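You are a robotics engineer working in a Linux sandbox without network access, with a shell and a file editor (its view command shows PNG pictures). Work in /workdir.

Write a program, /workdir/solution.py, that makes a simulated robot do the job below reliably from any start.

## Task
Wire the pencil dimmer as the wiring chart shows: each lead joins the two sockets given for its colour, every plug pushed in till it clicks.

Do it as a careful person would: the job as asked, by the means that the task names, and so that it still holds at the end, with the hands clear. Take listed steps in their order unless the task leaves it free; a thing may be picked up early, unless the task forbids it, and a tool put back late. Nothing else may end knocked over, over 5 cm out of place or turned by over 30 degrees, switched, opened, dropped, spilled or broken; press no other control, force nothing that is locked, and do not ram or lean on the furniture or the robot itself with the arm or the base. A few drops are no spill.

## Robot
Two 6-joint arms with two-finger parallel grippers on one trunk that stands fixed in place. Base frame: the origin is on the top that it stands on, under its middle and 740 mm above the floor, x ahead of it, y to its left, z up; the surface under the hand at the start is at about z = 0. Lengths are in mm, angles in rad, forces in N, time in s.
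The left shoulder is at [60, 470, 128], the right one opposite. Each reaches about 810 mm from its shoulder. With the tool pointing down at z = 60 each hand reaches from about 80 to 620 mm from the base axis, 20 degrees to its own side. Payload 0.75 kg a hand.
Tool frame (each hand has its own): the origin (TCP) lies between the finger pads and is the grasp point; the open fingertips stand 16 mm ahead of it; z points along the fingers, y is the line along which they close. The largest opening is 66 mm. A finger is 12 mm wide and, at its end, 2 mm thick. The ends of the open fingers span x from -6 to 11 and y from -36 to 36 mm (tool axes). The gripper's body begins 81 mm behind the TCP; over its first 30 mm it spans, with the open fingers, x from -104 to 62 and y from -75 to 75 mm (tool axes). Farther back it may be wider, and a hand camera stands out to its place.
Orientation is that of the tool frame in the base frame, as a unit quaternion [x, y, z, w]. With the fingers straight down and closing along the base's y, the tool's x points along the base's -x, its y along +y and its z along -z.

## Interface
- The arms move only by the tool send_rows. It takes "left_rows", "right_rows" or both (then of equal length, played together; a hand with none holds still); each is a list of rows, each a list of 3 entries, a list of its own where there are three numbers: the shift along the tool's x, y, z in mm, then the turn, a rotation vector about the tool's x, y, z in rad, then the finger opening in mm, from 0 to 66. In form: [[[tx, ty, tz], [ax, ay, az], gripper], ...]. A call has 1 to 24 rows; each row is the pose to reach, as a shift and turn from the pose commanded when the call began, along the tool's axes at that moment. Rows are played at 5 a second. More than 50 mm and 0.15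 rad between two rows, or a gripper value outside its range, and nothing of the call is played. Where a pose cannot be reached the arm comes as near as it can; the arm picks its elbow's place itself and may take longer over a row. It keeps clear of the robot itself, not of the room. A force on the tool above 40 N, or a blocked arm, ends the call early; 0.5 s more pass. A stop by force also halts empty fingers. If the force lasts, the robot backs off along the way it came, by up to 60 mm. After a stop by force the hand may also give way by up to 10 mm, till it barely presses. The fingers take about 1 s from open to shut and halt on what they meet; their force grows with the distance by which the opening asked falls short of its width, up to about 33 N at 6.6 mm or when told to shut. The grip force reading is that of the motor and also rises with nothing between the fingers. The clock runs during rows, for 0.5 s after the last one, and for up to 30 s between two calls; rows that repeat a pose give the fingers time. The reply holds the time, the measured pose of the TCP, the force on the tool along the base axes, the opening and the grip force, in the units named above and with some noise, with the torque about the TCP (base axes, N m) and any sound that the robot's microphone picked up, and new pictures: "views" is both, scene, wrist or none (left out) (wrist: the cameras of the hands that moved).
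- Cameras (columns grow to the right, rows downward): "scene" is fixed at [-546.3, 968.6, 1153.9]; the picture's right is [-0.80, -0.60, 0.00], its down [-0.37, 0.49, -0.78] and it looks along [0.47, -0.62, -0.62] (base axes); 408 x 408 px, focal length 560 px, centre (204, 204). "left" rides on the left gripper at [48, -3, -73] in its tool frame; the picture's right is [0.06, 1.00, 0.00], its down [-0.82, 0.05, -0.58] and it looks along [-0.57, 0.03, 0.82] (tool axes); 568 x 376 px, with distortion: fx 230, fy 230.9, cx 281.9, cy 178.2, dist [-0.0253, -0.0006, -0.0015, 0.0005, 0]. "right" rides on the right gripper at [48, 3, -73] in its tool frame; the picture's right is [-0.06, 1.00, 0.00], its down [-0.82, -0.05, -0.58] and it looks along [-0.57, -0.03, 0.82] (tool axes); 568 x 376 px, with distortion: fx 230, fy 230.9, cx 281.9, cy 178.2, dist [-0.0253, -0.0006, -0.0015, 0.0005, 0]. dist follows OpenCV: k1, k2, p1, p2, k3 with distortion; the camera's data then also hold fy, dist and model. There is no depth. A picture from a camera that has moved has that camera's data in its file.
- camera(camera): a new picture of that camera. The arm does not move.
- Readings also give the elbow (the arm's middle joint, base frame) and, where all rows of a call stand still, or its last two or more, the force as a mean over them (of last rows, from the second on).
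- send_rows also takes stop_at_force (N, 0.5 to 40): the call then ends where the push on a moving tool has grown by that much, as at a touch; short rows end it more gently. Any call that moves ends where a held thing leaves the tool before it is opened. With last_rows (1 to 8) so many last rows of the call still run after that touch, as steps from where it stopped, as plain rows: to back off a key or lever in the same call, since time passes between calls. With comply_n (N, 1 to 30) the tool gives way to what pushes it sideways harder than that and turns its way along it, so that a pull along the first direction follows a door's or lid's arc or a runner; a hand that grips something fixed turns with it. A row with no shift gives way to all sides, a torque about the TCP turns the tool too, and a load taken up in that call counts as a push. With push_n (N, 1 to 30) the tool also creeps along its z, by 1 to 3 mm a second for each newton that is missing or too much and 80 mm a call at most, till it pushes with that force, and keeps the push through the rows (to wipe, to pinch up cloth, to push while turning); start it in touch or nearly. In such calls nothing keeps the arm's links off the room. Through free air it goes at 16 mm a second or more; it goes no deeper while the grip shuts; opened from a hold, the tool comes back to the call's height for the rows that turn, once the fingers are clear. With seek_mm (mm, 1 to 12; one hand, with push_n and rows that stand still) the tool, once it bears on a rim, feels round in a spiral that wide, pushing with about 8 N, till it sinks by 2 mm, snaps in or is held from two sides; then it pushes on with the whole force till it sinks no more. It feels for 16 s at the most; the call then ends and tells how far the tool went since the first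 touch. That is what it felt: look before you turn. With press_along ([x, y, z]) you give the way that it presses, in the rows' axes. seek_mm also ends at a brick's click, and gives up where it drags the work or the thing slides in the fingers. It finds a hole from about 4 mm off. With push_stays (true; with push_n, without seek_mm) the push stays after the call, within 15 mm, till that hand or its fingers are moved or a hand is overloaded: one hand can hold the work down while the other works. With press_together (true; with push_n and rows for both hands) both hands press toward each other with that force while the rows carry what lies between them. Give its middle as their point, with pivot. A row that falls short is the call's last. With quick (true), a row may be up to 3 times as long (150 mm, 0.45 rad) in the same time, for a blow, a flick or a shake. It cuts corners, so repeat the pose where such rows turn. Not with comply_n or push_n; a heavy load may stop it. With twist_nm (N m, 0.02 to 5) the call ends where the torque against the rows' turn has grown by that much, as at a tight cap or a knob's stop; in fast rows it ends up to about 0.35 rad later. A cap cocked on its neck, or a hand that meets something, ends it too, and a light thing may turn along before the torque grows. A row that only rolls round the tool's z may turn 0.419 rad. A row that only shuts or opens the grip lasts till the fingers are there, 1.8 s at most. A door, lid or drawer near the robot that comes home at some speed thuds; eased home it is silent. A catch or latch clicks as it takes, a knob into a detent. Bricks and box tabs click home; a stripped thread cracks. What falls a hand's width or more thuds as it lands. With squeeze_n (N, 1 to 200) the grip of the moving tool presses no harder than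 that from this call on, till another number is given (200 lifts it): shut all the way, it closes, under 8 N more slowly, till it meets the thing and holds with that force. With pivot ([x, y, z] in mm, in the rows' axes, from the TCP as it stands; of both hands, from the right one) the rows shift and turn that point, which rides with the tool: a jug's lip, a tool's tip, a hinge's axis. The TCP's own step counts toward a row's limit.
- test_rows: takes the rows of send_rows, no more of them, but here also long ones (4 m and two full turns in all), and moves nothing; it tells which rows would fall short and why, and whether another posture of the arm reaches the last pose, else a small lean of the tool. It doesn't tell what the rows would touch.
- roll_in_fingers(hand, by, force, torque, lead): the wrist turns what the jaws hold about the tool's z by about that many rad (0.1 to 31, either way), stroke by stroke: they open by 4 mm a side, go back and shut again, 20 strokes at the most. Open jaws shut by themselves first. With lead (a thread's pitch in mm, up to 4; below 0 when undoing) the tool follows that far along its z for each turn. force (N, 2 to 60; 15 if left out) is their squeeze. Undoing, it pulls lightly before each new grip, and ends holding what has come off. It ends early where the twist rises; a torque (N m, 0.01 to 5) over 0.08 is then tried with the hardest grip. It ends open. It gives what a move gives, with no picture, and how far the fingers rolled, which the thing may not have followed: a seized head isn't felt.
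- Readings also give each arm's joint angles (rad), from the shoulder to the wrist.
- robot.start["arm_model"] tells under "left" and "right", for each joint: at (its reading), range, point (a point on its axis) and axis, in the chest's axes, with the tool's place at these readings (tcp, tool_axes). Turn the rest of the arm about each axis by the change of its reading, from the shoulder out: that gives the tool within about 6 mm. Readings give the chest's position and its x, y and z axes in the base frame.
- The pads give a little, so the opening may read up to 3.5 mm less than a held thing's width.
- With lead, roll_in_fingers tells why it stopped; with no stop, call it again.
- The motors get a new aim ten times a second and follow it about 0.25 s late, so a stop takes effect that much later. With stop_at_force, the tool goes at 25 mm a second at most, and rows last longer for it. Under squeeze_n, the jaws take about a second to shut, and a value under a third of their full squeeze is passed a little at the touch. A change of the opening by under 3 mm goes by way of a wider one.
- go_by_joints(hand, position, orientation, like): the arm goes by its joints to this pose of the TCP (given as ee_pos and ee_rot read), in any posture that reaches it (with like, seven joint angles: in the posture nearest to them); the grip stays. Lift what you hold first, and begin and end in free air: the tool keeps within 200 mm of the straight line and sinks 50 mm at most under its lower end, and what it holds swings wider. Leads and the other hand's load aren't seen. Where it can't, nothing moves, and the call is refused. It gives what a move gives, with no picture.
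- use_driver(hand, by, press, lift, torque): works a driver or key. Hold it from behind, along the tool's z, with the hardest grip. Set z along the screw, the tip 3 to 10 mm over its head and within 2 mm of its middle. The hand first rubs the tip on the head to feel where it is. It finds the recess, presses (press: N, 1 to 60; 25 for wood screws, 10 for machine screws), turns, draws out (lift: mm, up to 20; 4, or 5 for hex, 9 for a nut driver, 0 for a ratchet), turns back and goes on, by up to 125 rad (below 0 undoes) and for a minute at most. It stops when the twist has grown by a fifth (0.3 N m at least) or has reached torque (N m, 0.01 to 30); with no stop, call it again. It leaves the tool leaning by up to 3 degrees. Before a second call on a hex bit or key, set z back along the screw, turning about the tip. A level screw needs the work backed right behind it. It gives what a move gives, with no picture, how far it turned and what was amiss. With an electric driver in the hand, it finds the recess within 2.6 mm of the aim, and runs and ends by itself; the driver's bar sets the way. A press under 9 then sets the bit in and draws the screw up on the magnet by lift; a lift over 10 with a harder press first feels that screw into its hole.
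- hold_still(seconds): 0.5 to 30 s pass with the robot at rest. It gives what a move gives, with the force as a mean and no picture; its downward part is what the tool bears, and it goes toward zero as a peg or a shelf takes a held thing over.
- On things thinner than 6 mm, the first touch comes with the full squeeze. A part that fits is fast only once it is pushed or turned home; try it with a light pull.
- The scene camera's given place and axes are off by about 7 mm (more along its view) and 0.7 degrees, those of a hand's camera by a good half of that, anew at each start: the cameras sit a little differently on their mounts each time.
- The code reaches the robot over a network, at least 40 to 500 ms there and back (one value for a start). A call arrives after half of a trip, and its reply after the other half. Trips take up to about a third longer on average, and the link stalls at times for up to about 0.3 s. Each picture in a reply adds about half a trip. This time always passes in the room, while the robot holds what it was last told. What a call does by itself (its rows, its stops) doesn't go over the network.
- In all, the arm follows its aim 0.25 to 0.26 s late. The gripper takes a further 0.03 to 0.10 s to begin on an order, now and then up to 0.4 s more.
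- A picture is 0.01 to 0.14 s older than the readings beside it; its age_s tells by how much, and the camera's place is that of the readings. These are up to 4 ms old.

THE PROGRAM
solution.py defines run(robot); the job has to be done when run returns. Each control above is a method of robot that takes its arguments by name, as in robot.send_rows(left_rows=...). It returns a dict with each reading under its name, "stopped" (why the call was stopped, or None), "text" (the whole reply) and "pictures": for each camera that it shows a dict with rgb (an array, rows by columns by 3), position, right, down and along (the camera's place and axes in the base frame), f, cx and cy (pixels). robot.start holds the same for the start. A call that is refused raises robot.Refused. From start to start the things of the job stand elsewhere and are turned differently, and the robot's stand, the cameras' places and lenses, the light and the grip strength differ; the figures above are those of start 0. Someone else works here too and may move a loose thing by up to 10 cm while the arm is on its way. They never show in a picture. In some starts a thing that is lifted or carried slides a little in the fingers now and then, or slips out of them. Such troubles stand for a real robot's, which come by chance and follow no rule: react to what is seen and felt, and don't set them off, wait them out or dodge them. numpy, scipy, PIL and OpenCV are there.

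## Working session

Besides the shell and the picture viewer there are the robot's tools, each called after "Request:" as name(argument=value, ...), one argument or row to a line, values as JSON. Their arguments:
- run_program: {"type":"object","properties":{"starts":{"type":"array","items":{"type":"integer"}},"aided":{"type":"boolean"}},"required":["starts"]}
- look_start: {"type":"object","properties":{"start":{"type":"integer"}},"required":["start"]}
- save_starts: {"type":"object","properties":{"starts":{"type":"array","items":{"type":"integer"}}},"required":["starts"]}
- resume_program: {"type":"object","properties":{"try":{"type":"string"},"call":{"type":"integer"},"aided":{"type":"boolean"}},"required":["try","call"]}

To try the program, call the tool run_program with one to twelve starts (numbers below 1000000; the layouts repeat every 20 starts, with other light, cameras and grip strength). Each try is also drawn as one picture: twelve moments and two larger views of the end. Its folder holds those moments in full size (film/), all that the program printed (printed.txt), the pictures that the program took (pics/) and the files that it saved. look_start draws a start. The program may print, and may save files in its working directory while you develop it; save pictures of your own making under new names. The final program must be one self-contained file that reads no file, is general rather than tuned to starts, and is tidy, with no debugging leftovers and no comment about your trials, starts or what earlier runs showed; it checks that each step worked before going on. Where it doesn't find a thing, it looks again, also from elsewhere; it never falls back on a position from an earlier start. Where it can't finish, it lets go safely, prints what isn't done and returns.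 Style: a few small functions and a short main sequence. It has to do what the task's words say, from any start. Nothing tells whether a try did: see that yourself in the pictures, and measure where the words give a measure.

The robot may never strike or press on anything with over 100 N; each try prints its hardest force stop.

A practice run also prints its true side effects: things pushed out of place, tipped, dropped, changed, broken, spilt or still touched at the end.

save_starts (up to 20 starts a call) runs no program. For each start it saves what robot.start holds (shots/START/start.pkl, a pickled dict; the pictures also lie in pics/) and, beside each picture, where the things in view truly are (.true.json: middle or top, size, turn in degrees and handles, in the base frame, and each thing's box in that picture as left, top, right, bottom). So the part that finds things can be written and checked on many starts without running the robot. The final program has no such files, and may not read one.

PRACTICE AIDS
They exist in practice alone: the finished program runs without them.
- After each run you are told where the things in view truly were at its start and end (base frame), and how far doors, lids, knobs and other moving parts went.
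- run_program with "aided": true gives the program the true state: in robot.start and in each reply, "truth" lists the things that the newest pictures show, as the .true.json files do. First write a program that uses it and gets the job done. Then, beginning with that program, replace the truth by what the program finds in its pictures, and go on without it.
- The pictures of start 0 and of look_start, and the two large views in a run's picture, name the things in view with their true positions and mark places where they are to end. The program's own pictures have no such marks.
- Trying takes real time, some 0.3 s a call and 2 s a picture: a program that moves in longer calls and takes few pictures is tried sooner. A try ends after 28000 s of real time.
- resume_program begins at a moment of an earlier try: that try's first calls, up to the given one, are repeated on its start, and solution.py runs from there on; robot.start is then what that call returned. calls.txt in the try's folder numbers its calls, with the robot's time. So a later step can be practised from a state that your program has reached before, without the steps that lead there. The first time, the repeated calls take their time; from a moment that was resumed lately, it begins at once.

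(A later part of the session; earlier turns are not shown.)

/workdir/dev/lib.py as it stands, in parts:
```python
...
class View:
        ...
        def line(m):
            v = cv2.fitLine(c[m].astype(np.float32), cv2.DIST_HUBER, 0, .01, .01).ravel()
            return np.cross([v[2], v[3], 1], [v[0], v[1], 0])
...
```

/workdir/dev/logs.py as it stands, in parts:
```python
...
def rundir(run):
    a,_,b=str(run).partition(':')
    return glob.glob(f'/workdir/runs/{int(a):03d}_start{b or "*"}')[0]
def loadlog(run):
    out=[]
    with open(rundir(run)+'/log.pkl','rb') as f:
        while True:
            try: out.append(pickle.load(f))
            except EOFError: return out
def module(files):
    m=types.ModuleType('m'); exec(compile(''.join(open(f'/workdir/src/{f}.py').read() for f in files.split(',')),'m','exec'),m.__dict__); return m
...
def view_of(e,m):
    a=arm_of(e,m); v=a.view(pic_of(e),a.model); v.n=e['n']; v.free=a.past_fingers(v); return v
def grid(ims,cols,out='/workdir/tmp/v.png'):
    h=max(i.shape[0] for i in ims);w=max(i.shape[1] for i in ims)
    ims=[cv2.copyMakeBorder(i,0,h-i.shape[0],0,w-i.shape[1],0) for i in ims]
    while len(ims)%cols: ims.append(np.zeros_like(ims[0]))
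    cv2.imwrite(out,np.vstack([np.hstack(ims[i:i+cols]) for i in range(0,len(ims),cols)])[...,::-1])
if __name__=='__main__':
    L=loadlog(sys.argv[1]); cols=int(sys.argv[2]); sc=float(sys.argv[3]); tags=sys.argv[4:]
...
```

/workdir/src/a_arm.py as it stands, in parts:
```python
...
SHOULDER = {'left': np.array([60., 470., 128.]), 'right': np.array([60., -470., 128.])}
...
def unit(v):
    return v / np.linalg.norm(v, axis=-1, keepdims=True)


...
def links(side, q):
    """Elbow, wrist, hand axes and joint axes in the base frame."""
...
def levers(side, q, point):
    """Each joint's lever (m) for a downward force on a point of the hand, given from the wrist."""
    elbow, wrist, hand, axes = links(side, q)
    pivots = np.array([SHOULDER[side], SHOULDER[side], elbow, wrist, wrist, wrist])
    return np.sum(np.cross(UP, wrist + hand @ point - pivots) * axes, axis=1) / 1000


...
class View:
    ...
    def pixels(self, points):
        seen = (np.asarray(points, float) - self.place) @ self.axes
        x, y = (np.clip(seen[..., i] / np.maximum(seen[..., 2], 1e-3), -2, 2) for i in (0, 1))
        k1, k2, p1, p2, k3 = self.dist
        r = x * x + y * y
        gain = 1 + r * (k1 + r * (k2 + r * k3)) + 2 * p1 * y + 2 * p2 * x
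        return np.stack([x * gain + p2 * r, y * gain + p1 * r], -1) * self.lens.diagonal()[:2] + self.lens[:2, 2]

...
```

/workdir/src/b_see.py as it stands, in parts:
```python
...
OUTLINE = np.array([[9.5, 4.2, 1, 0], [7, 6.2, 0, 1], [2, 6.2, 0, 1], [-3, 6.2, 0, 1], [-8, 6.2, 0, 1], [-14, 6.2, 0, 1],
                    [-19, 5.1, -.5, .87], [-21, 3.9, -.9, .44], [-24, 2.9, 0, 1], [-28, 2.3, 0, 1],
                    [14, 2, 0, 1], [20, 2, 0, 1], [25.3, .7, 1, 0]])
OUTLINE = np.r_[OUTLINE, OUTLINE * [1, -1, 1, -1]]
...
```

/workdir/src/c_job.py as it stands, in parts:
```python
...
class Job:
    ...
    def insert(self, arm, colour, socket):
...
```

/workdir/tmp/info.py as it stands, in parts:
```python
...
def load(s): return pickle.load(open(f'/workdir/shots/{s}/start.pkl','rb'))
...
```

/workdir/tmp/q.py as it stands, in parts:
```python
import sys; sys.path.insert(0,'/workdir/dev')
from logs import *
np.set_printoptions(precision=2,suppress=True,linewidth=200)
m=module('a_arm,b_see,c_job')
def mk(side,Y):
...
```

View /workdir/tmp/v.png

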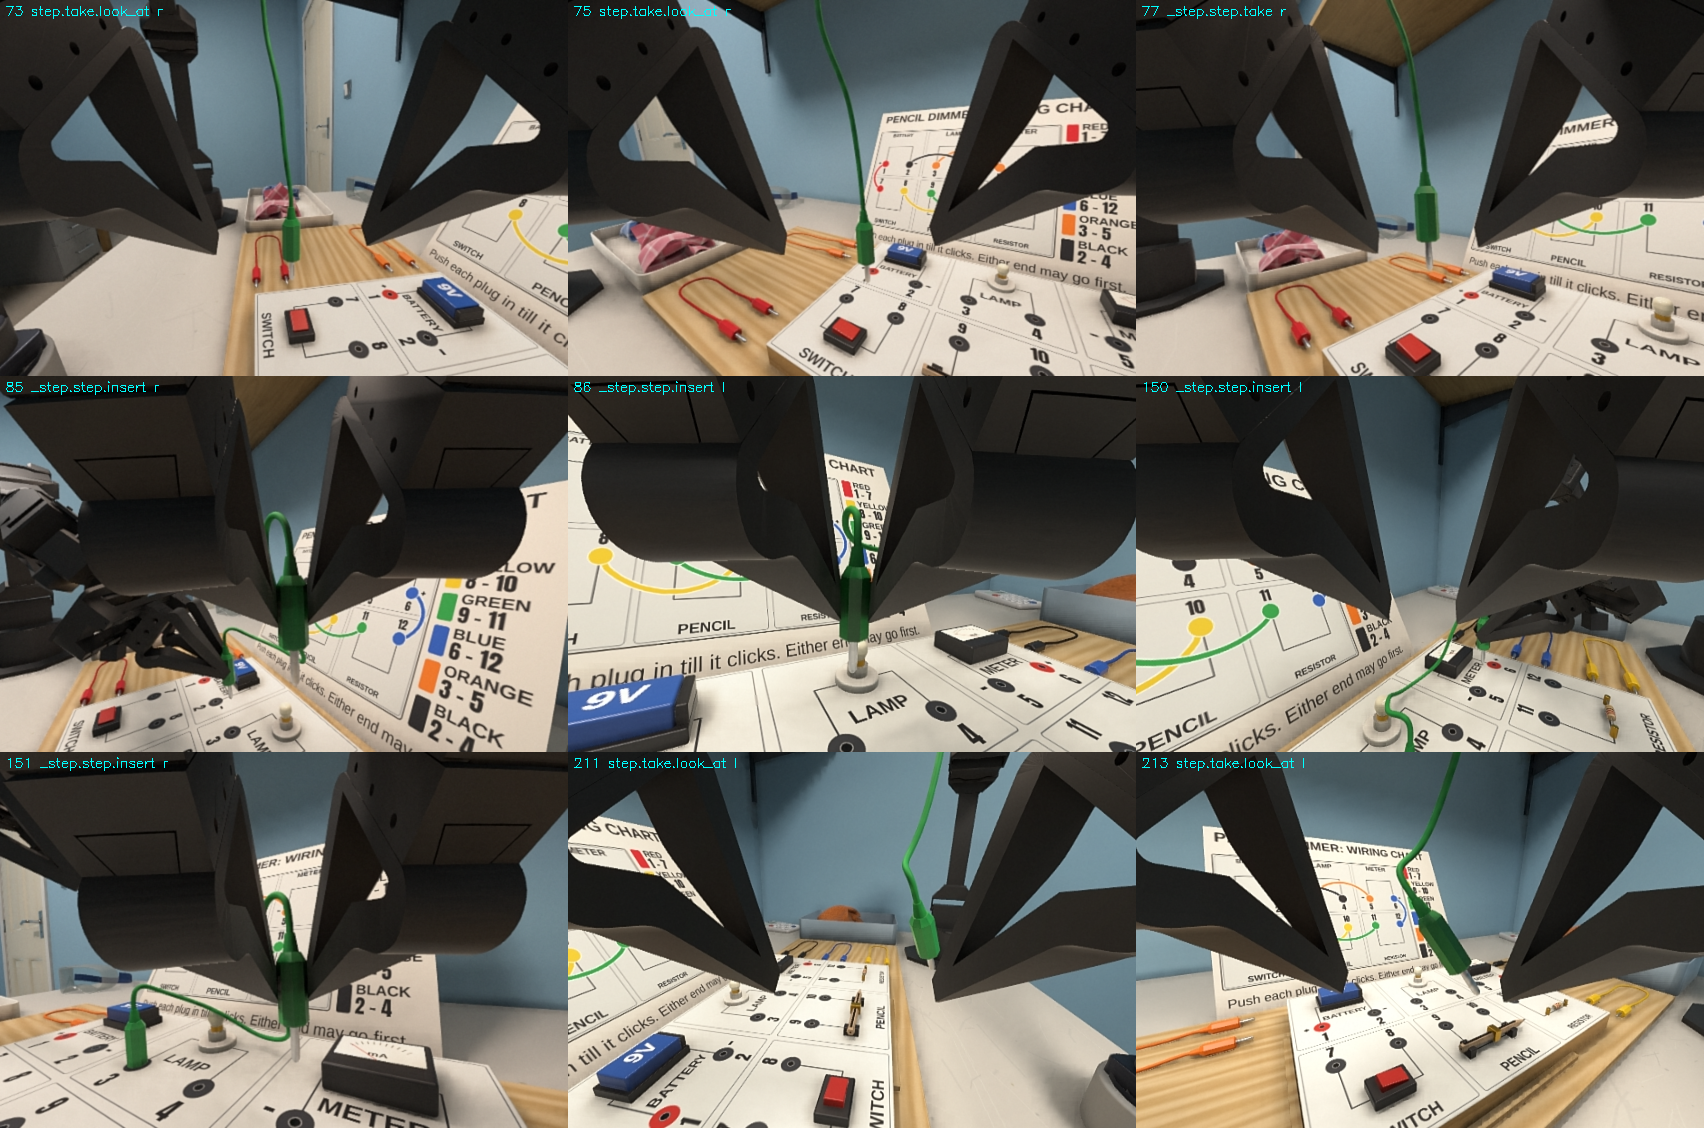

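```bash
cd /workdir; grep -vE "TRUTH" runs/012_start6/notes.txt | cut -c1-140 | grep -E "off|tip err|snap|droop"; for s in 5 13; do echo == $s; grep -E "enter|push_home|FIND .* (3|2)[0-9]\.[0-9] " runs/013_start$s/notes.txt | cut -c1-140; done; echo == 6; grep -E "enter|push_home|pull_out|FIND .* (3|2)[0-9]\.[0-9] " runs/013_start6/notes.txt | cut -c1-140
```

```text
  tip err [-0.8 -0.2 -0. ]
droop [-0.2  4.4 -0.2  5.1 -4.9 -3.9]
    1 off [ 0.3 -0.4 -3. ] rot [ 0.6 -0.3 -0.2] F [ 4.4 -4.  12.4]
    3 off [-0.7  0.1 -8.6] rot [ 0.4 -0.  -0.1] F [-2.8  3.   6.9]
    4 off [ -0.9   0.1 -10.9] rot [ 0.6 -0.3 -0.1] F [ 3.2 -1.8 10.4]
    6 off [ -0.6   0.  -12.6] rot [ 0.7 -0.3 -0.2] F [-4.5  1.1 12.7]
70 insert.press L 101.4 [32.3 29.4 12.4] lag [  0  45  19 -18  -2   2] F [ 1 -8 18] w 10.9 heard: snap
    9 off [ -0.8  -0.2 -16.6] rot [ 0.8 -0.2 -0.4] F [ 6.5 -4.8 18.1]
  tip err [-1.1 -0.4 -0. ]
droop [ 1.8 -4.7  0.4  4.3 -3.3 -3. ]
    1 off [ 0.7  0.2 -2.6] rot [-0.  -0.4  0. ] F [ 4.9 -1.1  5.7]
    3 off [ 0.8 -0.2 -4.6] rot [ 0.1 -0.5  0.1] F [ 4.2 -0.6  6.8]
    4 off [ 1.  -0.1 -9.9] rot [ 0.2 -0.3 -0.1] F [ 6.1  0.5 10.3]
    6 off [  0.9  -0.2 -12.1] rot [ 0.2 -0.4 -0. ] F [ 1.9  1.2 14.7]
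    9 off [  0.6  -0.1 -14.2] rot [ 0.1 -0.4 -0.1] F [10.1 -1.6 13.3]
89 insert.press R 122.4 [ 35.2 -85.2  12.1] lag [  2  26  23  -4 -19   1] F [ 8  8 15] w 11.3 heard: snap
    12 off [ -0.2   0.1 -16.1] rot [ 0.2 -0.3 -0. ] F [11.3 -1.4 14.6]
== 5
  FIND [47, 49, 51] green 0.72 [ 21.2 241.9 -18.3] [   2 -100   -2] err [ 0.4 -0.  -0.8] ang [1.4 0.3]
  FIND [73, 75, 77] green 0.62 [-81.6  37.8  94.4] [  -1   -4 -100] err [0.1 0.4 0.6] ang [ 2.5 -0.1]
  FIND [85, 86] green 0.49 [30.  29.8 56.6] [  -6    1 -100] err [-1.2 -0.2  0.4] ang [-3.2  0.8]
  FIND [113, 114] green 0.58 [32.8 30.4 48.7] [   3    0 -100] err [ 1.9 -0.2  1.3] ang [ 3.7 -1.6]
115 insert.enter.nudge L 149.5 [35.3 27.5 37.1] lag [  3  -5 -13   3  -5   1] F [-6 12  2] w 10.9
116 insert.enter.nudge L 150.3 [35.  28.3 31.1] lag [ -2  -4   4  18  -7 -10] F [ 0 -2  5] w 10.9
117 insert.enter.nudge L 151.1 [35.9 28.1 31.5] lag [-1 -6  1  4 -8  1] F [ 2 -2  5] w 10.9
118 insert.enter.nudge L 151.9 [35.6 26.7 27.6] lag [  1  -6 -14   3  -7   4] F [-5 12  3] w 10.9
119 insert.enter.press L 152.7 [36.1 26.7 25.4] lag [ 1 -3  0 -1  2  4] F [1 0 5] w 10.9
120 insert.enter.press L 153.4 [37.7 26.9 22.6] lag [ -1   3   4 -10   1  13] F [ 3 -4  7] w 11.1
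121 insert.enter.press L 154.2 [37.3 27.3 18.1] lag [  1   3   3 -24  -1  24] F [ 4 -7  7] w 10.9
122 insert.push_home.press L 155.1 [36.6 27.4 12.5] lag [  1  13   6 -11   0   6] F [ 0 -1 10] w 11.1
123 insert.push_home.press L 155.8 [36.7 27.6 10.5] lag [  1  20  11 -20   0  12] F [ 2 -3 12] w 11.1 heard: snap
  FIND [130, 131] green 0.48 [ 32.8 -91.6  54.4] [  -3    0 -100] err [-0.5  0.5 -1.4] ang [-1.2 -1. ]
  FIND [177, 179] green 0.38 [-120.3   30.6   82.9] [ 66   7 -75] err [9.3 3.1 7.1] ang [29.1 24.5]
  FIND [191, 193] green 0.44 [-126.2   30.5   89. ] [ 54 -37 -76] err [ 5.1 -1.1  1. ] ang [ 6.4 36.9]
  FIND [205, 207] green 0.47 [-125.7   29.1   85.2] [ 53 -39 -75] err [ 6.6 -0.5  2.8] ang [ 5.7 37.1]
== 13
  FIND [50, 52, 54] green 0.70 [ 20.9 242.1 -18. ] [ -5 -99  12] err [-0.  -0.  -1.1] ang [-7.2  2. ]
  FIND [58, 60] green 0.82 [ 21.3 241.1 -18.8] [   2 -100   -1] err [ 0.9 -0.1  0. ] ang [1.1 0.5]
  FIND [63] green 0.94 [ 20.9 241.  -19.4] [   0 -100    5] err [ 1.4 -0.   0. ] ang [-2.9  0. ]
  FIND [88, 89] green 0.52 [31.4 28.2 62.2] [  -2    0 -100] err [-0.6  0.2  0.8] ang [-1.3  0.4]
90 insert.enter.nudge L 121.3 [33.2 28.9 43.4] lag [ -2  11  11  10  -8 -11] F [ 0 -2  4] w 10.9
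91 insert.enter.nudge L 122.1 [33.5 29.4 37. ] lag [  1  12  11  13 -10 -18] F [ 1 -2  5] w 10.9
92 insert.enter.nudge L 122.9 [33.9 29.5 33.2] lag [  1  11  13  12 -14 -18] F [ 0 -3  5] w 10.9
93 insert.enter.nudge L 123.7 [34.4 29.2 29.5] lag [  1   7  11  -2 -11   3] F [ 0 -3  5] w 10.9
94 insert.enter.press L 124.5 [33.6 29.3 27. ] lag [ 4 11  6 -4 -7  1] F [ 0 -3  5] w 10.9
95 insert.enter.press L 125.3 [32.7 29.1 23. ] lag [  5  16  11  -1 -10   0] F [ 0 -3  8] w 10.9
96 insert.enter.press L 126.1 [32.6 29.2 19. ] lag [ 5 19  8 -8 -5  6] F [ 0 -2  8] w 10.9
97 insert.push_home.press L 127.0 [32.3 29.4 14.3] lag [  5  30   6 -18  -2  13] F [-2  5 10] w 10.9
98 insert.push_home.press L 127.8 [32.7 29.3 11.9] lag [  5  37  13 -25   1   9] F [-4  8 12] w 10.9 heard: snap
  FIND [105, 106] green 0.47 [ 34.6 -90.7  60.6] [ 15   5 -99] err [3.4 1.1 0.4] ang [8.8 0.6]
  FIND [151, 152] green 0.47 [33.9 32.1 46.6] [   0    3 -100] err [ 2.1 -0.   0.2] ang [4.9 0.2]
  FIND [207, 209, 211] green 0.67 [-86.1 113.8 100.5] [ 83  -9 -56] err [ 0.2  0.3 -0.5] ang [ 35.9 -31.3]
  FIND [219, 220] green 0.50 [33.1 31.5 49.3] [   7   -2 -100] err [ 2.1 -0.5  0.7] ang [ 4.3 -0.9]
221 insert.enter.nudge L 281.1 [33.6 32.3 39. ] lag [  2   2 -24  -6   6   6] F [-6 15  0] w 11.0
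222 insert.enter.nudge L 281.9 [34.3 28.6 36.2] lag [ -1   4 -16   1  -1   5] F [ 1 -3  5] w 11.0
223 insert.enter.nudge L 282.7 [33.5 28.4 29.1] lag [-1  0 -8  7  0 -2] F [0 0 4] w 11.0
224 insert.enter.nudge L 283.6 [33.8 28.3 26.2] lag [ -1  -2 -11   2   3   2] F [-2  5  5] w 11.0
225 insert.enter.press L 284.5 [34.4 28.1 25.8] lag [ 2  2  2 -3 -1 -3] F [ 3 -9  9] w 11.0
226 insert.enter.press L 285.3 [35.  28.1 25.7] lag [  4  13   5 -16  -3  13] F [-1 -3 14] w 11.0
227 insert.enter.press L 286.1 [35.5 27.4 24.9] lag [  2  19   9 -10  -1  -1] F [ 5 -9 12] w 11.0
228 insert.enter.nudge L 287.1 [36.4 28.  28.7] lag [  1 -34  -9  10   3 -14] F [-2  6 -4] w 10.9
229 insert.enter.nudge L 287.9 [35.7 27.9 27.1] lag [ -4 -31   4  12  -5  -9] F [  4 -11  -1] w 10.9
230 insert.enter.nudge L 288.7 [35.8 27.5 27.2] lag [ -1 -18  -7  14  -6 -12] F [-1  4  0] w 10.9
231 insert.enter.press L 289.5 [36.6 26.9 22.9] lag [ 1 -6  0 -1  1 -1] F [ 0 -3  6] w 10.9
232 insert.enter.press L 290.3 [36.4 26.7 20.6] lag [  2   4  -2 -12   6  12] F [ 1 -4  8] w 10.9
233 insert.enter.press L 291.1 [36.1 27.  17. ] lag [  3   5   1 -13   2  15] F [ 2 -7  9] w 10.9
234 insert.push_home.press L 291.9 [36.1 27.  14.4] lag [ 3 18  5 -9 -2 -1] F [-2 -1 13] w 10.9
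235 insert.push_home.press L 292.6 [36.  26.8 10.2] lag [  3  23   9 -22   5   9] F [ 0 -1 13] w 10.9 heard: snap
  FIND [242, 243] green 0.37 [ 31.3 -94.5  54.3] [  -5   -3 -100] err [-0.   0.7 -0.3] ang [-0.4 -0.8]
== 6
  FIND [50, 52, 54] green 0.73 [ 20.6 241.8 -17.1] [ -3 -99  10] err [-1.   0.3 -0.7] ang [-5.5  1.9]
  FIND [88, 89] green 0.48 [31.  30.2 63.1] [  -1    0 -100] err [-1.   0.4  0.9] ang [-0.5  0.6]
  FIND [116, 117] green 0.55 [33.2 31.9 48.1] [-11   7 -99] err [ 1.1 -0.4  0.9] ang [-7.6 -0.6]
118 insert.enter.nudge L 190.6 [35.4 30.6 29.4] lag [-6 -3 -5  7 12 -1] F [1 1 5] w 10.9
119 insert.enter.nudge L 191.7 [35.4 30.2 29.3] lag [ -5 -14 -21   8   5  -1] F [-3 15  0] w 10.9
120 insert.enter.nudge L 192.7 [35.  27.2 26. ] lag [ -2  -7  -9   5 -10   0] F [-5 19  4] w 10.9
121 insert.enter.nudge L 193.8 [35.3 26.5 25.8] lag [  2 -31   8  -6  -6  -2] F [  4 -19   2] w 10.9
122 insert.enter.press L 194.8 [35.2 26.6 25.8] lag [-3 -4  9 -8 -7 -5] F [  4 -11   8] w 10.9
123 insert.enter.press L 195.8 [35.2 26.7 25.6] lag [ -2   9   9 -14  -8  -1] F [ 1 -3 11] w 10.9
124 insert.enter.press L 196.9 [35.2 26.4 25.6] lag [ -1  16  10 -22 -10   0] F [  2 -10  14] w 10.9
125 insert.enter.nudge L 198.1 [35.8 26.6 28.3] lag [  4 -36  -7   6   0  -4] F [-2 10 -4] w 10.9
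126 insert.enter.nudge L 199.1 [35.7 26.8 25.9] lag [  5 -34   7  10  -7   0] F [  3 -15   0] w 10.9
127 insert.enter.nudge L 200.2 [36.4 26.3 27.1] lag [  5 -33  -4   5  -1   0] F [ 0 -5 -2] w 10.9
128 insert.enter.press L 201.2 [36.4 26.7 25.9] lag [-1 -4  1 -2 -5  1] F [ 1 -6  7] w 10.9
129 insert.enter.press L 202.2 [36.4 26.5 25.8] lag [ 0  8  6 -1 -7 -8] F [-2  2 10] w 10.9
130 insert.enter.press L 203.4 [36.5 26.2 25.7] lag [  0  14  10  -1 -11 -12] F [-4 13 12] w 10.9
131 insert.enter.nudge L 204.4 [33.  29.6 24.5] lag [ -3 -50  13   5   0  -7] F [  8 -22  -5] w 10.9
132 insert.enter.nudge L 205.5 [32.9 29.8 24.6] lag [ -2 -40   1   5   1  -6] F [  6 -22  -3] w 10.9
133 insert.enter.nudge L 206.5 [33.6 29.4 27.3] lag [ -4 -39  -8  13   4 -14] F [-1  8 -5] w 10.9
134 insert.enter.press L 207.5 [33.1 29.1 26.2] lag [ -2 -11   7   4  -7   3] F [ 0 -3  5] w 10.9
135 insert.enter.press L 208.6 [33.4 29.6 22.2] lag [-4 -2  6  2 -3 -5] F [ 0 -3  7] w 10.9
136 insert.enter.press L 209.7 [33.4 29.6 20.9] lag [-4  4  4 -3 -2 -2] F [0 0 8] w 10.9
137 insert.push_home.press L 210.7 [33.3 29.4 16.8] lag [ -2  12  13  -3 -10  -9] F [-3 10 14] w 10.9
138 insert.push_home.press L 211.7 [33.2 29.3 16.7] lag [ -2  24  18 -11 -10  -6] F [ 1 -8 17] w 10.9
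139 insert.push_home.press L 212.8 [33.1 29.2 16.3] lag [ -2  33  19 -21  -6  -4] F [  1 -10  20] w 10.9
140 insert.push_home.press L 213.8 [33.4 29.4 15.8] lag [ -2  41  24 -24  -6  -3] F [ 2 -6 20] w 10.9
141 insert.push_home.press L 214.8 [33.4 29.4 15.5] lag [ -5  38  27 -24  -3  -4] F [  6 -16  20] w 10.9
142 insert.push_home.press L 215.8 [33.4 29.3 15.4] lag [  0  45  16 -29  -5   2] F [ 0  3 21] w 10.9
143 insert.push_home.press L 216.9 [33.2 29.3 15.4] lag [ -2  54  25 -39  -3  -2] F [  4 -12  23] w 10.9
144 insert.push_home.press L 217.9 [33.3 29.4 15. ] lag [ -6  48  34 -37   0  -5] F [  9 -24  24] w 10.9
145 insert.push_home.press L 218.9 [33.4 29.3 14.8] lag [  0  60  15 -36  -1  -1] F [-4 13 25] w 10.9
146 insert.push_home.press L 220.1 [33.2 29.3 14.5] lag [ -3  62  29 -38   1   2] F [ 4 -5 27] w 10.9
147 push_home.pull_out.press L 221.5 [33.4 29.9 14.7] lag [ -6 -35  -6  13   5  -5] F [ 0 10 -5] w 10.9
148 push_home.pull_out.press L 222.6 [33.3 29.8 15. ] lag [ -6 -50 -12  23   4 -14] F [-1 13 -9] w 10.9
149 push_home.pull_out.press L 223.6 [33.7 29.5 15.3] lag [ -7 -63 -15  29   2 -10] F [  0   5 -10] w 10.9
150 push_home.pull_out.press L 224.6 [34.1 28.8 18.8] lag [ -5 -73 -20  19  -3  -5] F [ -1   4 -13] w 10.9
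151 push_home.pull_out.press L 225.7 [35.2 22.8 46.6] lag [ -1 -57  -5  17 -11  -9] F [ 1 -2 -6] w 10.9
161 insert.enter.nudge L 236.9 [33.5 30.5 41.6] lag [  5  -3 -28 -14   8  18] F [-7 19  0] w 10.9
162 insert.enter.nudge L 237.9 [33.  28.1 36.6] lag [  5  -8  -6   7 -17  -7] F [-9 20  1] w 10.9
163 insert.enter.nudge L 238.9 [33.  28.7 30.7] lag [ 4 -4  2  9 -7 -4] F [ 1 -3  6] w 10.9
164 insert.enter.nudge L 240.1 [33.2 27.3 28.7] lag [  4  -4 -18   5   0   5] F [-6 16  2] w 10.9
165 insert.enter.press L 241.1 [33.2 29.  24.9] lag [-1  1 -9  1  1  1] F [ 2 -8  8] w 10.9
166 insert.enter.press L 242.1 [33.7 28.4 25. ] lag [ 0 11 -2 -5 -2  3] F [-1  1 11] w 10.9
167 insert.enter.press L 243.1 [34.2 27.9 24.8] lag [  1  17   1 -12  -2   3] F [-3  2 14] w 10.9
168 insert.enter.nudge L 244.2 [35.3 27.7 31.4] lag [  6 -11 -16  -3  -1   4] F [-7 20 -1] w 10.9
169 insert.enter.nudge L 245.2 [36.  28.2 30.2] lag [  5 -10   2   8 -14  -2] F [ 2 -6  5] w 10.9
170 insert.enter.nudge L 246.2 [35.7 26.9 28.2] lag [ 4 -4 -4  2 -6  8] F [ 0 -4  5] w 10.9
171 insert.enter.press L 247.3 [35.9 26.7 24.9] lag [-1  0 -7 -2  1  0] F [ 2 -7  7] w 10.9
172 insert.enter.press L 248.4 [37.6 26.3 22.8] lag [-2  5  1 -9  0  3] F [ 2 -1  8] w 10.9
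173 insert.enter.press L 249.4 [38.2 25.9 19.4] lag [ -3   7   3 -10   5   6] F [ 4 -6 10] w 10.9
174 insert.push_home.press L 250.5 [37.9 25.7 15.7] lag [ -1  16  11 -13  -2   0] F [ 2 -7 15] w 10.9
175 insert.push_home.press L 251.5 [38.1 25.9 15. ] lag [  0  27  16 -23   0  12] F [  4 -10  18] w 10.9
176 insert.push_home.press L 252.5 [37.7 26.  14. ] lag [  0  38  14 -27  10  11] F [  4 -11  21] w 10.9
177 insert.push_home.press L 253.6 [37.6 26.1 13.5] lag [  0  46  19 -29  10   9] F [ 2 -5 22] w 10.9
178 insert.push_home.press L 254.6 [37.9 26.  13.1] lag [ -3  40  28 -25   9   1] F [  6 -15  23] w 10.9
179 insert.push_home.press L 255.6 [37.6 26.  12.7] lag [  1  50  11 -29  14   8] F [-2  5 18] w 10.9
180 insert.push_home.press L 256.6 [37.4 26.4  9.3] lag [ -1  52  25 -30  15   9] F [  4 -11  26] w 10.9 heard: snap
  FIND [187, 188] green 0.33 [ 32.8 -90.4  52.5] [-15  -8 -99] err [ 0.9 -0.1  0.5] ang [-9.6  0.3]
209 unplug.pull_out.press L 298.4 [34.3 28.8 13.8] lag [ -4 -35  -5  17  -4  -4] F [-1  4 -5] w 10.9
210 unplug.pull_out.press L 299.4 [34.3 28.8 14.5] lag [ -3 -49 -14  17  -8  -5] F [-7 21 -9] w 10.9
211 unplug.pull_out.press L 300.5 [34.6 28.  17.6] lag [ -2 -61 -13  21 -16 -13] F [ -5  16 -10] w 10.9
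212 unplug.pull_out.press L 301.7 [34.5 27.8 18.7] lag [ -1 -72 -18  22 -20 -15] F [ -3   0 -10] w 10.9
213 unplug.pull_out.press L 302.7 [35.4 27.1 20.6] lag [ -1 -85 -20  23 -23 -19] F [ -4  10 -15] w 10.9
  FIND [220, 222] green 0.35 [-90.8 187.8  64.8] [ 36  34 -87] err [ 38.8 -50.6  24.2] ang [28.1 -3.6]
  FIND [247, 248] green 0.48 [33.4 29.5 45.9] [   1    0 -100] err [ 1.5 -0.2  1. ] ang [3.4 0.4]
  FIND [275, 276] green 0.48 [35.9 30.2 51.4] [   3    0 -100] err [-0.2 -0.1  0.6] ang [ 1.2 -0.9]
```

```bash
cd /workdir; cat > dev/crops.py <<'E'
"""crops.py RUN:START[,..] tag  -> zoomed crops of the finds with overlay"""
import sys; sys.path.insert(0,'/workdir/dev')
from logs import *
def loadfinds(run):
    out=[]
    with open(rundir(run)+'/finds.pkl','rb') as f:
        while True:
            try: out.append(pickle.load(f))
            except EOFError: return out
def crop(m,v,p,ax,size=280,half=38,marks=True,text=''):
    c=v.pixels(p); s=size/(2*half*230/max((p-v.place)@v.axes[:,2],30))
    M=np.array([[-s,0,size/2+s*c[0]],[0,-s,size/2+s*c[1]]])
    im=cv2.warpAffine(v.rgb,M,(size,size),flags=cv2.INTER_CUBIC); im=(255*(im/255)**.7).astype(np.uint8)
    sd=m.unit(np.cross(ax,p-v.place))
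    if marks:
        for q in v.pixels(p+m.OUTLINE[:,:1]*ax+m.OUTLINE[:,1:2]*sd): cv2.circle(im,tuple(int(round(x*8)) for x in M@[*q,1]),8,(255,0,255),-1,cv2.LINE_AA,3)
    cv2.putText(im,f'{v.n} {text}',(3,12),0,.4,(0,255,255),1)
    return im
if __name__=='__main__':
    m=module('a_arm,b_see,c_job'); ims=[]
    for run in sys.argv[1].split(','):
        L={e['n']:e for e in loadlog(run) if 'side' in e}
        for f in loadfinds(run):
            if f['tag'].endswith(sys.argv[2]) and (len(sys.argv)<4 or f['colour'] in sys.argv[3] or str(f['views'][-1]) in sys.argv[3].split(',')):
                for n in f['views'][-3:]: ims.append(crop(m,view_of(L[n],m),*f['out'][:2],text=run))
    grid(ims[:30],6); print(len(ims))
E
python3 dev/crops.py 13:6,13:13 insert
```

```text
22
```

View /workdir/tmp/v.png

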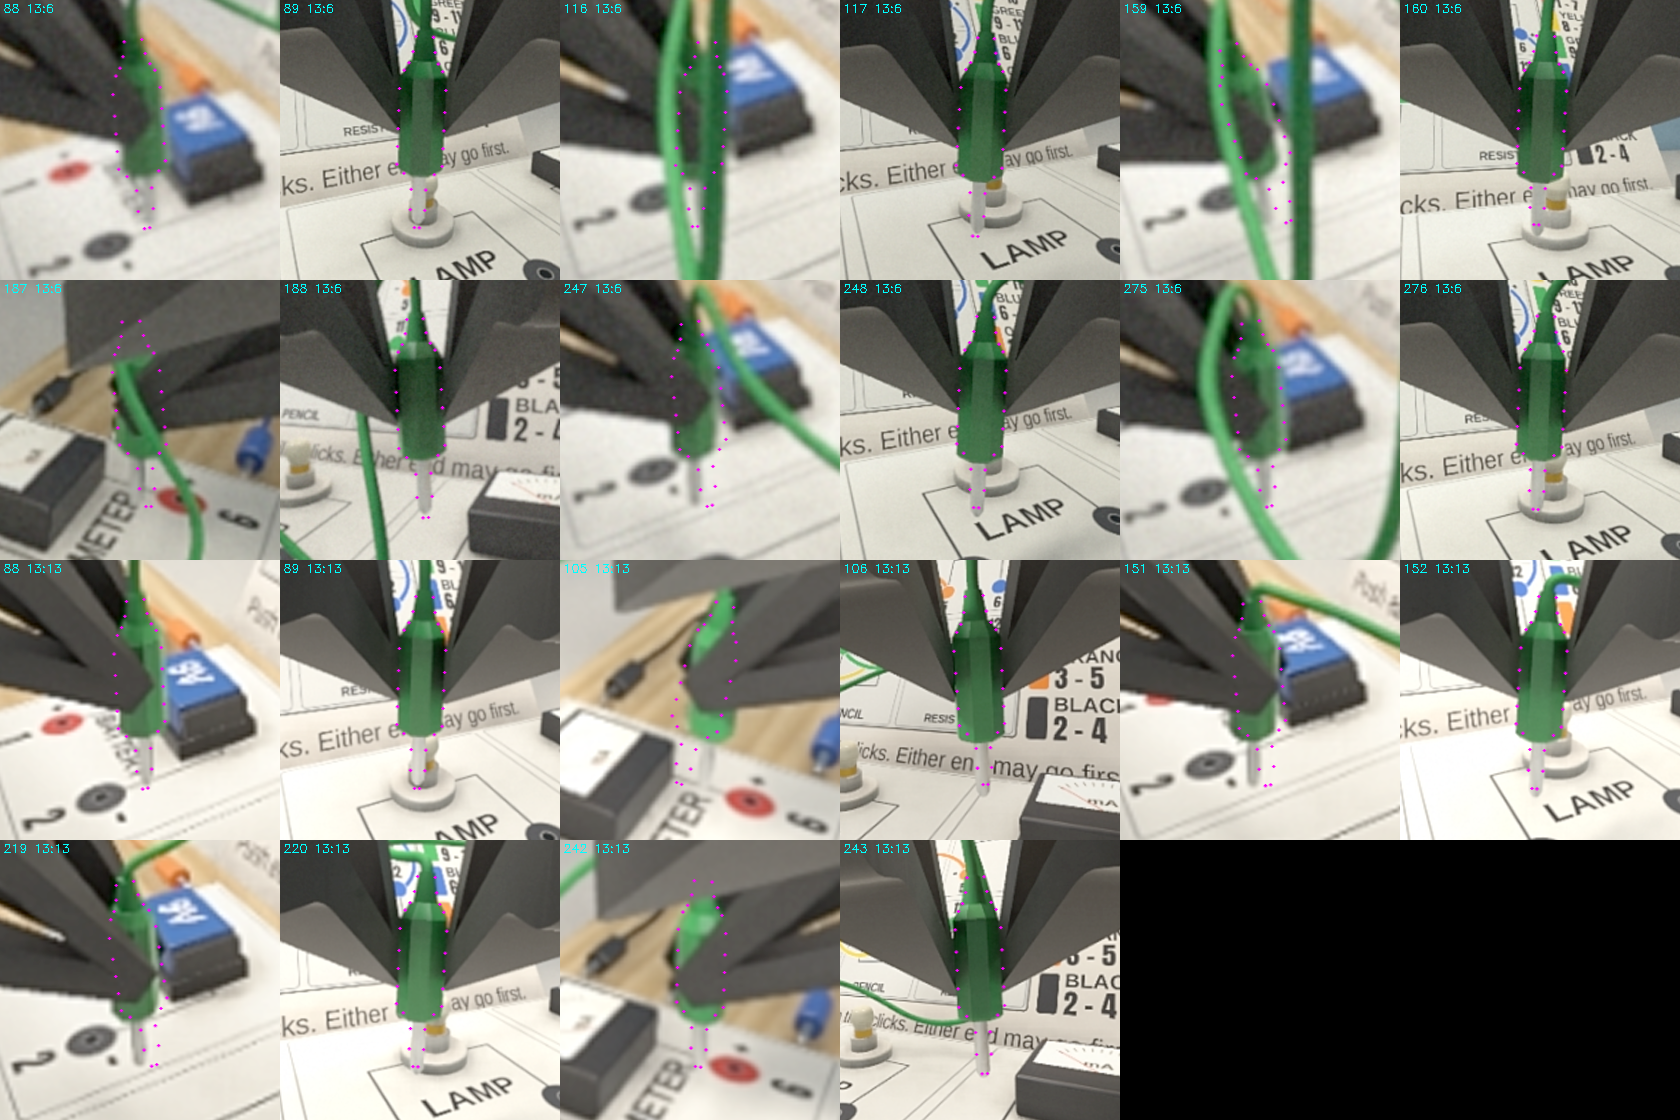

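```bash
cd /workdir; cat > tmp/lag.py <<'E'
import sys; sys.path.insert(0,'/workdir/dev')
from logs import *
np.set_printoptions(precision=1,suppress=True,linewidth=200)
m=module('a_arm,b_see,c_job')
def torque(side,q):
    el,wr,hand,ax=m.links(side,q); sh=m.SHOULDER[side]
    r=lambda p:np.hypot(*(p-sh)[:2])/1000
    return r(el),r(wr)
for run in sys.argv[1:]:
    L=loadlog(run)
    for side in ('left','right'):
        rows=[]; prev=None
        for e in L:
            if 'recover' in e['tag'] or e['r'].get('stopped') or 'seek' in e['r'].get('text','') or (prev is not None and e['n']-pn>1): break
            s=e['state'][side]; pn=e['n']
            if prev is not None and abs(s['aim']-prev['aim']).max()>1e-6 and 'press' not in e['tag']:
                rows.append((s['q']-prev['q'],s['aim']-s['q'],m.levers(side,s['q'],m.HAND_MIDDLE),'nudge' in e['tag']))
            prev=s
        dq,lag,lev,nud=map(np.array,zip(*rows))
        print(run,side,len(rows))
        for j in range(6):
            k=abs(dq[:,j])>.003; sg=np.sign(dq[k,j]); l=abs(lev[k,j])-abs(lev[k,j]).mean()
            A=np.c_[np.ones(k.sum()),sg,l,sg*l,sg*np.minimum(abs(dq[k,j]),.1)*10]; y=lag[k,j]*1000
            c=np.linalg.lstsq(A,y,rcond=1e-4)[0]; print('   j',j,c,'lev %.2f'%abs(lev[k,j]).mean(),'res %.1f'%np.std(y-A@c),'nudge res %.1f'%np.sqrt(np.mean((y-A@c)[nud[k]]**2)) if nud[k].any() else '')
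E
python3 tmp/lag.py 10:0 10:5 13:13 13:0
```

```text
10:0 left 34
   j 0 [-1.7 -1.3  0.   0.   5. ] lev 0.00 res 4.4 nudge res 3.5
   j 1 [ -7.   21.1 -55.   67.8   1.1] lev 0.46 res 5.3 nudge res 6.4
   j 2 [ -0.8  13.2  26.8 -19.5  -1.8] lev 0.32 res 6.0 nudge res 4.7
   j 3 [ -0.4  -1.5 -91.1 -28.4   8.2] lev 0.03 res 7.3 nudge res 7.6
   j 4 [ -4.8   9.4 -52.1  -8.2  -0.9] lev 0.03 res 3.9 nudge res 2.6
   j 5 [    0.6    -1.6  7559.2 -7989.      4. ] lev 0.00 res 7.2 nudge res 7.1
10:0 right 21
   j 0 [-0.2  3.4  0.   0.   2.8] lev 0.00 res 3.1 nudge res 3.7
   j 1 [ -0.2  14.9 -66.9  83.2   0.5] lev 0.34 res 3.8 nudge res 4.0
   j 2 [ -2.8   9.7 -17.5  -0.3   0.7] lev 0.30 res 3.8 nudge res 2.4
   j 3 [   0.     5.7   71.4 -266.    -0.6] lev 0.03 res 7.8 nudge res 5.7
   j 4 [ -2.8   6.9 -97.1 -20.1  -2. ] lev 0.03 res 4.4 nudge res 4.0
   j 5 [    2.3    15.1 -1089.7 -3213.6   -10.9] lev 0.00 res 8.3 nudge res 6.3
10:5 left 25
   j 0 [-0.4  3.5  0.   0.  -3.1] lev 0.00 res 3.1 nudge res 1.5
   j 1 [ -8.8  17.3 -40.4  53.1  -0.3] lev 0.44 res 2.8 nudge res 2.1
   j 2 [  0.4   8.  -49.7  57.8   1.6] lev 0.31 res 3.2 nudge res 2.0
   j 3 [   1.9   -9.5 -147.3  -91.1   15.2] lev 0.03 res 6.6 nudge res 5.5
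   j 4 [-2.4  3.6 11.2 29.7  4.5] lev 0.02 res 3.1 nudge res 2.6
   j 5 [   -2.     -5.5  4692.6 -4820.5     9.8] lev 0.00 res 5.8 nudge res 6.8
10:5 right 14
   j 0 [-1.8  3.3  0.   0.   0.3] lev 0.00 res 3.5 nudge res 1.1
   j 1 [-1.7  9.9 -9.4 42.4  5.8] lev 0.39 res 2.5 nudge res 0.6
   j 2 [ -3.3   8.4 -33.2  34.1   1.7] lev 0.32 res 2.9 nudge res 0.8
   j 3 [  6.3   8.3 170.6 -84.2  -3.9] lev 0.03 res 7.0 nudge res 5.3
   j 4 [  -4.     8.3 -183.7  -32.4   -2.7] lev 0.02 res 4.0 nudge res 3.1
   j 5 [-3.4  9.6 -0.   0.  -6.1] lev 0.00 res 6.8 nudge res 4.8
13:13 left 39
   j 0 [1.5 0.7 0.  0.  2.7] lev 0.00 res 3.9 nudge res 1.3
   j 1 [ -2.5  13.5 -55.1  37.9   4.4] lev 0.44 res 4.2 nudge res 2.6
   j 2 [-2.8 14.9 -7.9 35.1 -5.3] lev 0.31 res 6.1 nudge res 2.3
   j 3 [ 0.5  0.9 13.1 40.2  4.3] lev 0.03 res 6.2 nudge res 7.0
   j 4 [ -1.6   8.7 -77.8  30.7  -3.3] lev 0.02 res 4.9 nudge res 2.3
   j 5 [   -1.1     7.2 -2974.8  2741.4    -1.3] lev 0.00 res 6.5 nudge res 7.1
13:13 right 26
   j 0 [0.6 2.8 0.  0.  1.4] lev 0.00 res 4.1 nudge res 2.4
   j 1 [ -0.8  14.9 -52.7   0.4   0.6] lev 0.34 res 3.6 nudge res 1.4
   j 2 [ -2.4   8.6  50.2 -64.1   1.4] lev 0.32 res 5.3 nudge res 2.9
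   j 3 [ -2.3  10.8 -21.  -12.1  -5.3] lev 0.03 res 6.5 nudge res 7.2
   j 4 [  -1.2    2.7 -139.3   -0.1    5.3] lev 0.02 res 5.1 nudge res 4.0
   j 5 [   3.8   13.9  687.2 -729.3  -10. ] lev 0.00 res 7.0 nudge res 1.8
13:0 left 47
   j 0 [-0.5  3.4  0.   0.  -1. ] lev 0.00 res 4.0 nudge res 0.8
   j 1 [ -2.5  12.4 -70.8  37.8   9.4] lev 0.43 res 4.8 nudge res 7.2
   j 2 [ -2.4   6.5  -1.  -24.5   4.4] lev 0.32 res 4.2 nudge res 2.7
   j 3 [   0.7    1.1  -10.  -132.8    1.3] lev 0.03 res 6.0 nudge res 5.8
   j 4 [ -2.5   4.4 -75.4  26.6   3.4] lev 0.02 res 4.1 nudge res 3.6
   j 5 [  -1.2    2.  -500.4  247.1   -1.3] lev 0.00 res 6.3 nudge res 7.8
13:0 right 21
   j 0 [ 1.4  7.7  0.   0.  -5.6] lev 0.00 res 3.4 nudge res 2.0
   j 1 [  0.4  16.5 -66.5  21.9  -1. ] lev 0.33 res 3.5 nudge res 1.6
   j 2 [ -5.2  10.2 -57.8 -12.   -0.6] lev 0.32 res 4.0 nudge res 1.6
   j 3 [  0.7   7.3 176.1 -88.9  -4.7] lev 0.03 res 9.2 nudge res 17.2
   j 4 [   1.8    4.5 -139.7 -139.2    0.3] lev 0.02 res 4.2 nudge res 2.4
   j 5 [    -0.9     -6.7 -17774.9   4111.4     10.7] lev 0.00 res 8.1 nudge res 6.2
```

```bash
cd /workdir; cat > tmp/z.py <<'E'
import sys; sys.path.insert(0,'/workdir/dev')
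from crops import *
m=module('a_arm,b_see,c_job'); ims=[]
for run,ns in (('13:13',(80,89,243)),('13:6',(80,276)),('13:0',(77,)),('13:5',(77,86))):
    L={e['n']:e for e in loadlog(run) if 'side' in e}
    for f in loadfinds(run):
        if f['views'][-1] in ns:
            v=view_of(L[f['views'][-1]],m); p,ax=f['out'][:2]; sd=m.unit(np.cross(ax,p-v.place))
            a,y=np.mgrid[-36:30:1/12,-9:9:1/12]
            im=cv2.remap(v.rgb,v.pixels(p+a[...,None]*ax+y[...,None]*sd).astype(np.float32),None,cv2.INTER_CUBIC)
            im=(255*(im/255)**.7).astype(np.uint8)
            for k in range(-35,30): cv2.line(im,(0,(k+36)*12),(14 if k%5==0 else 5,(k+36)*12),(255,0,0))
            for k in range(-35,30,5): cv2.putText(im,str(k),(14,(k+36)*12),0,.35,(255,0,0))
            for k in range(-8,9): cv2.line(im,((k+9)*12,0),((k+9)*12,12 if k%5==0 else 5),(255,0,0))
            for q in m.OUTLINE: cv2.circle(im,(int((q[1]+9)*12),int((q[0]+36)*12)),2,(255,0,255),-1)
            ims.append(im)
grid(ims,8)
E
python3 tmp/z.py
```

```text
(no output)
```

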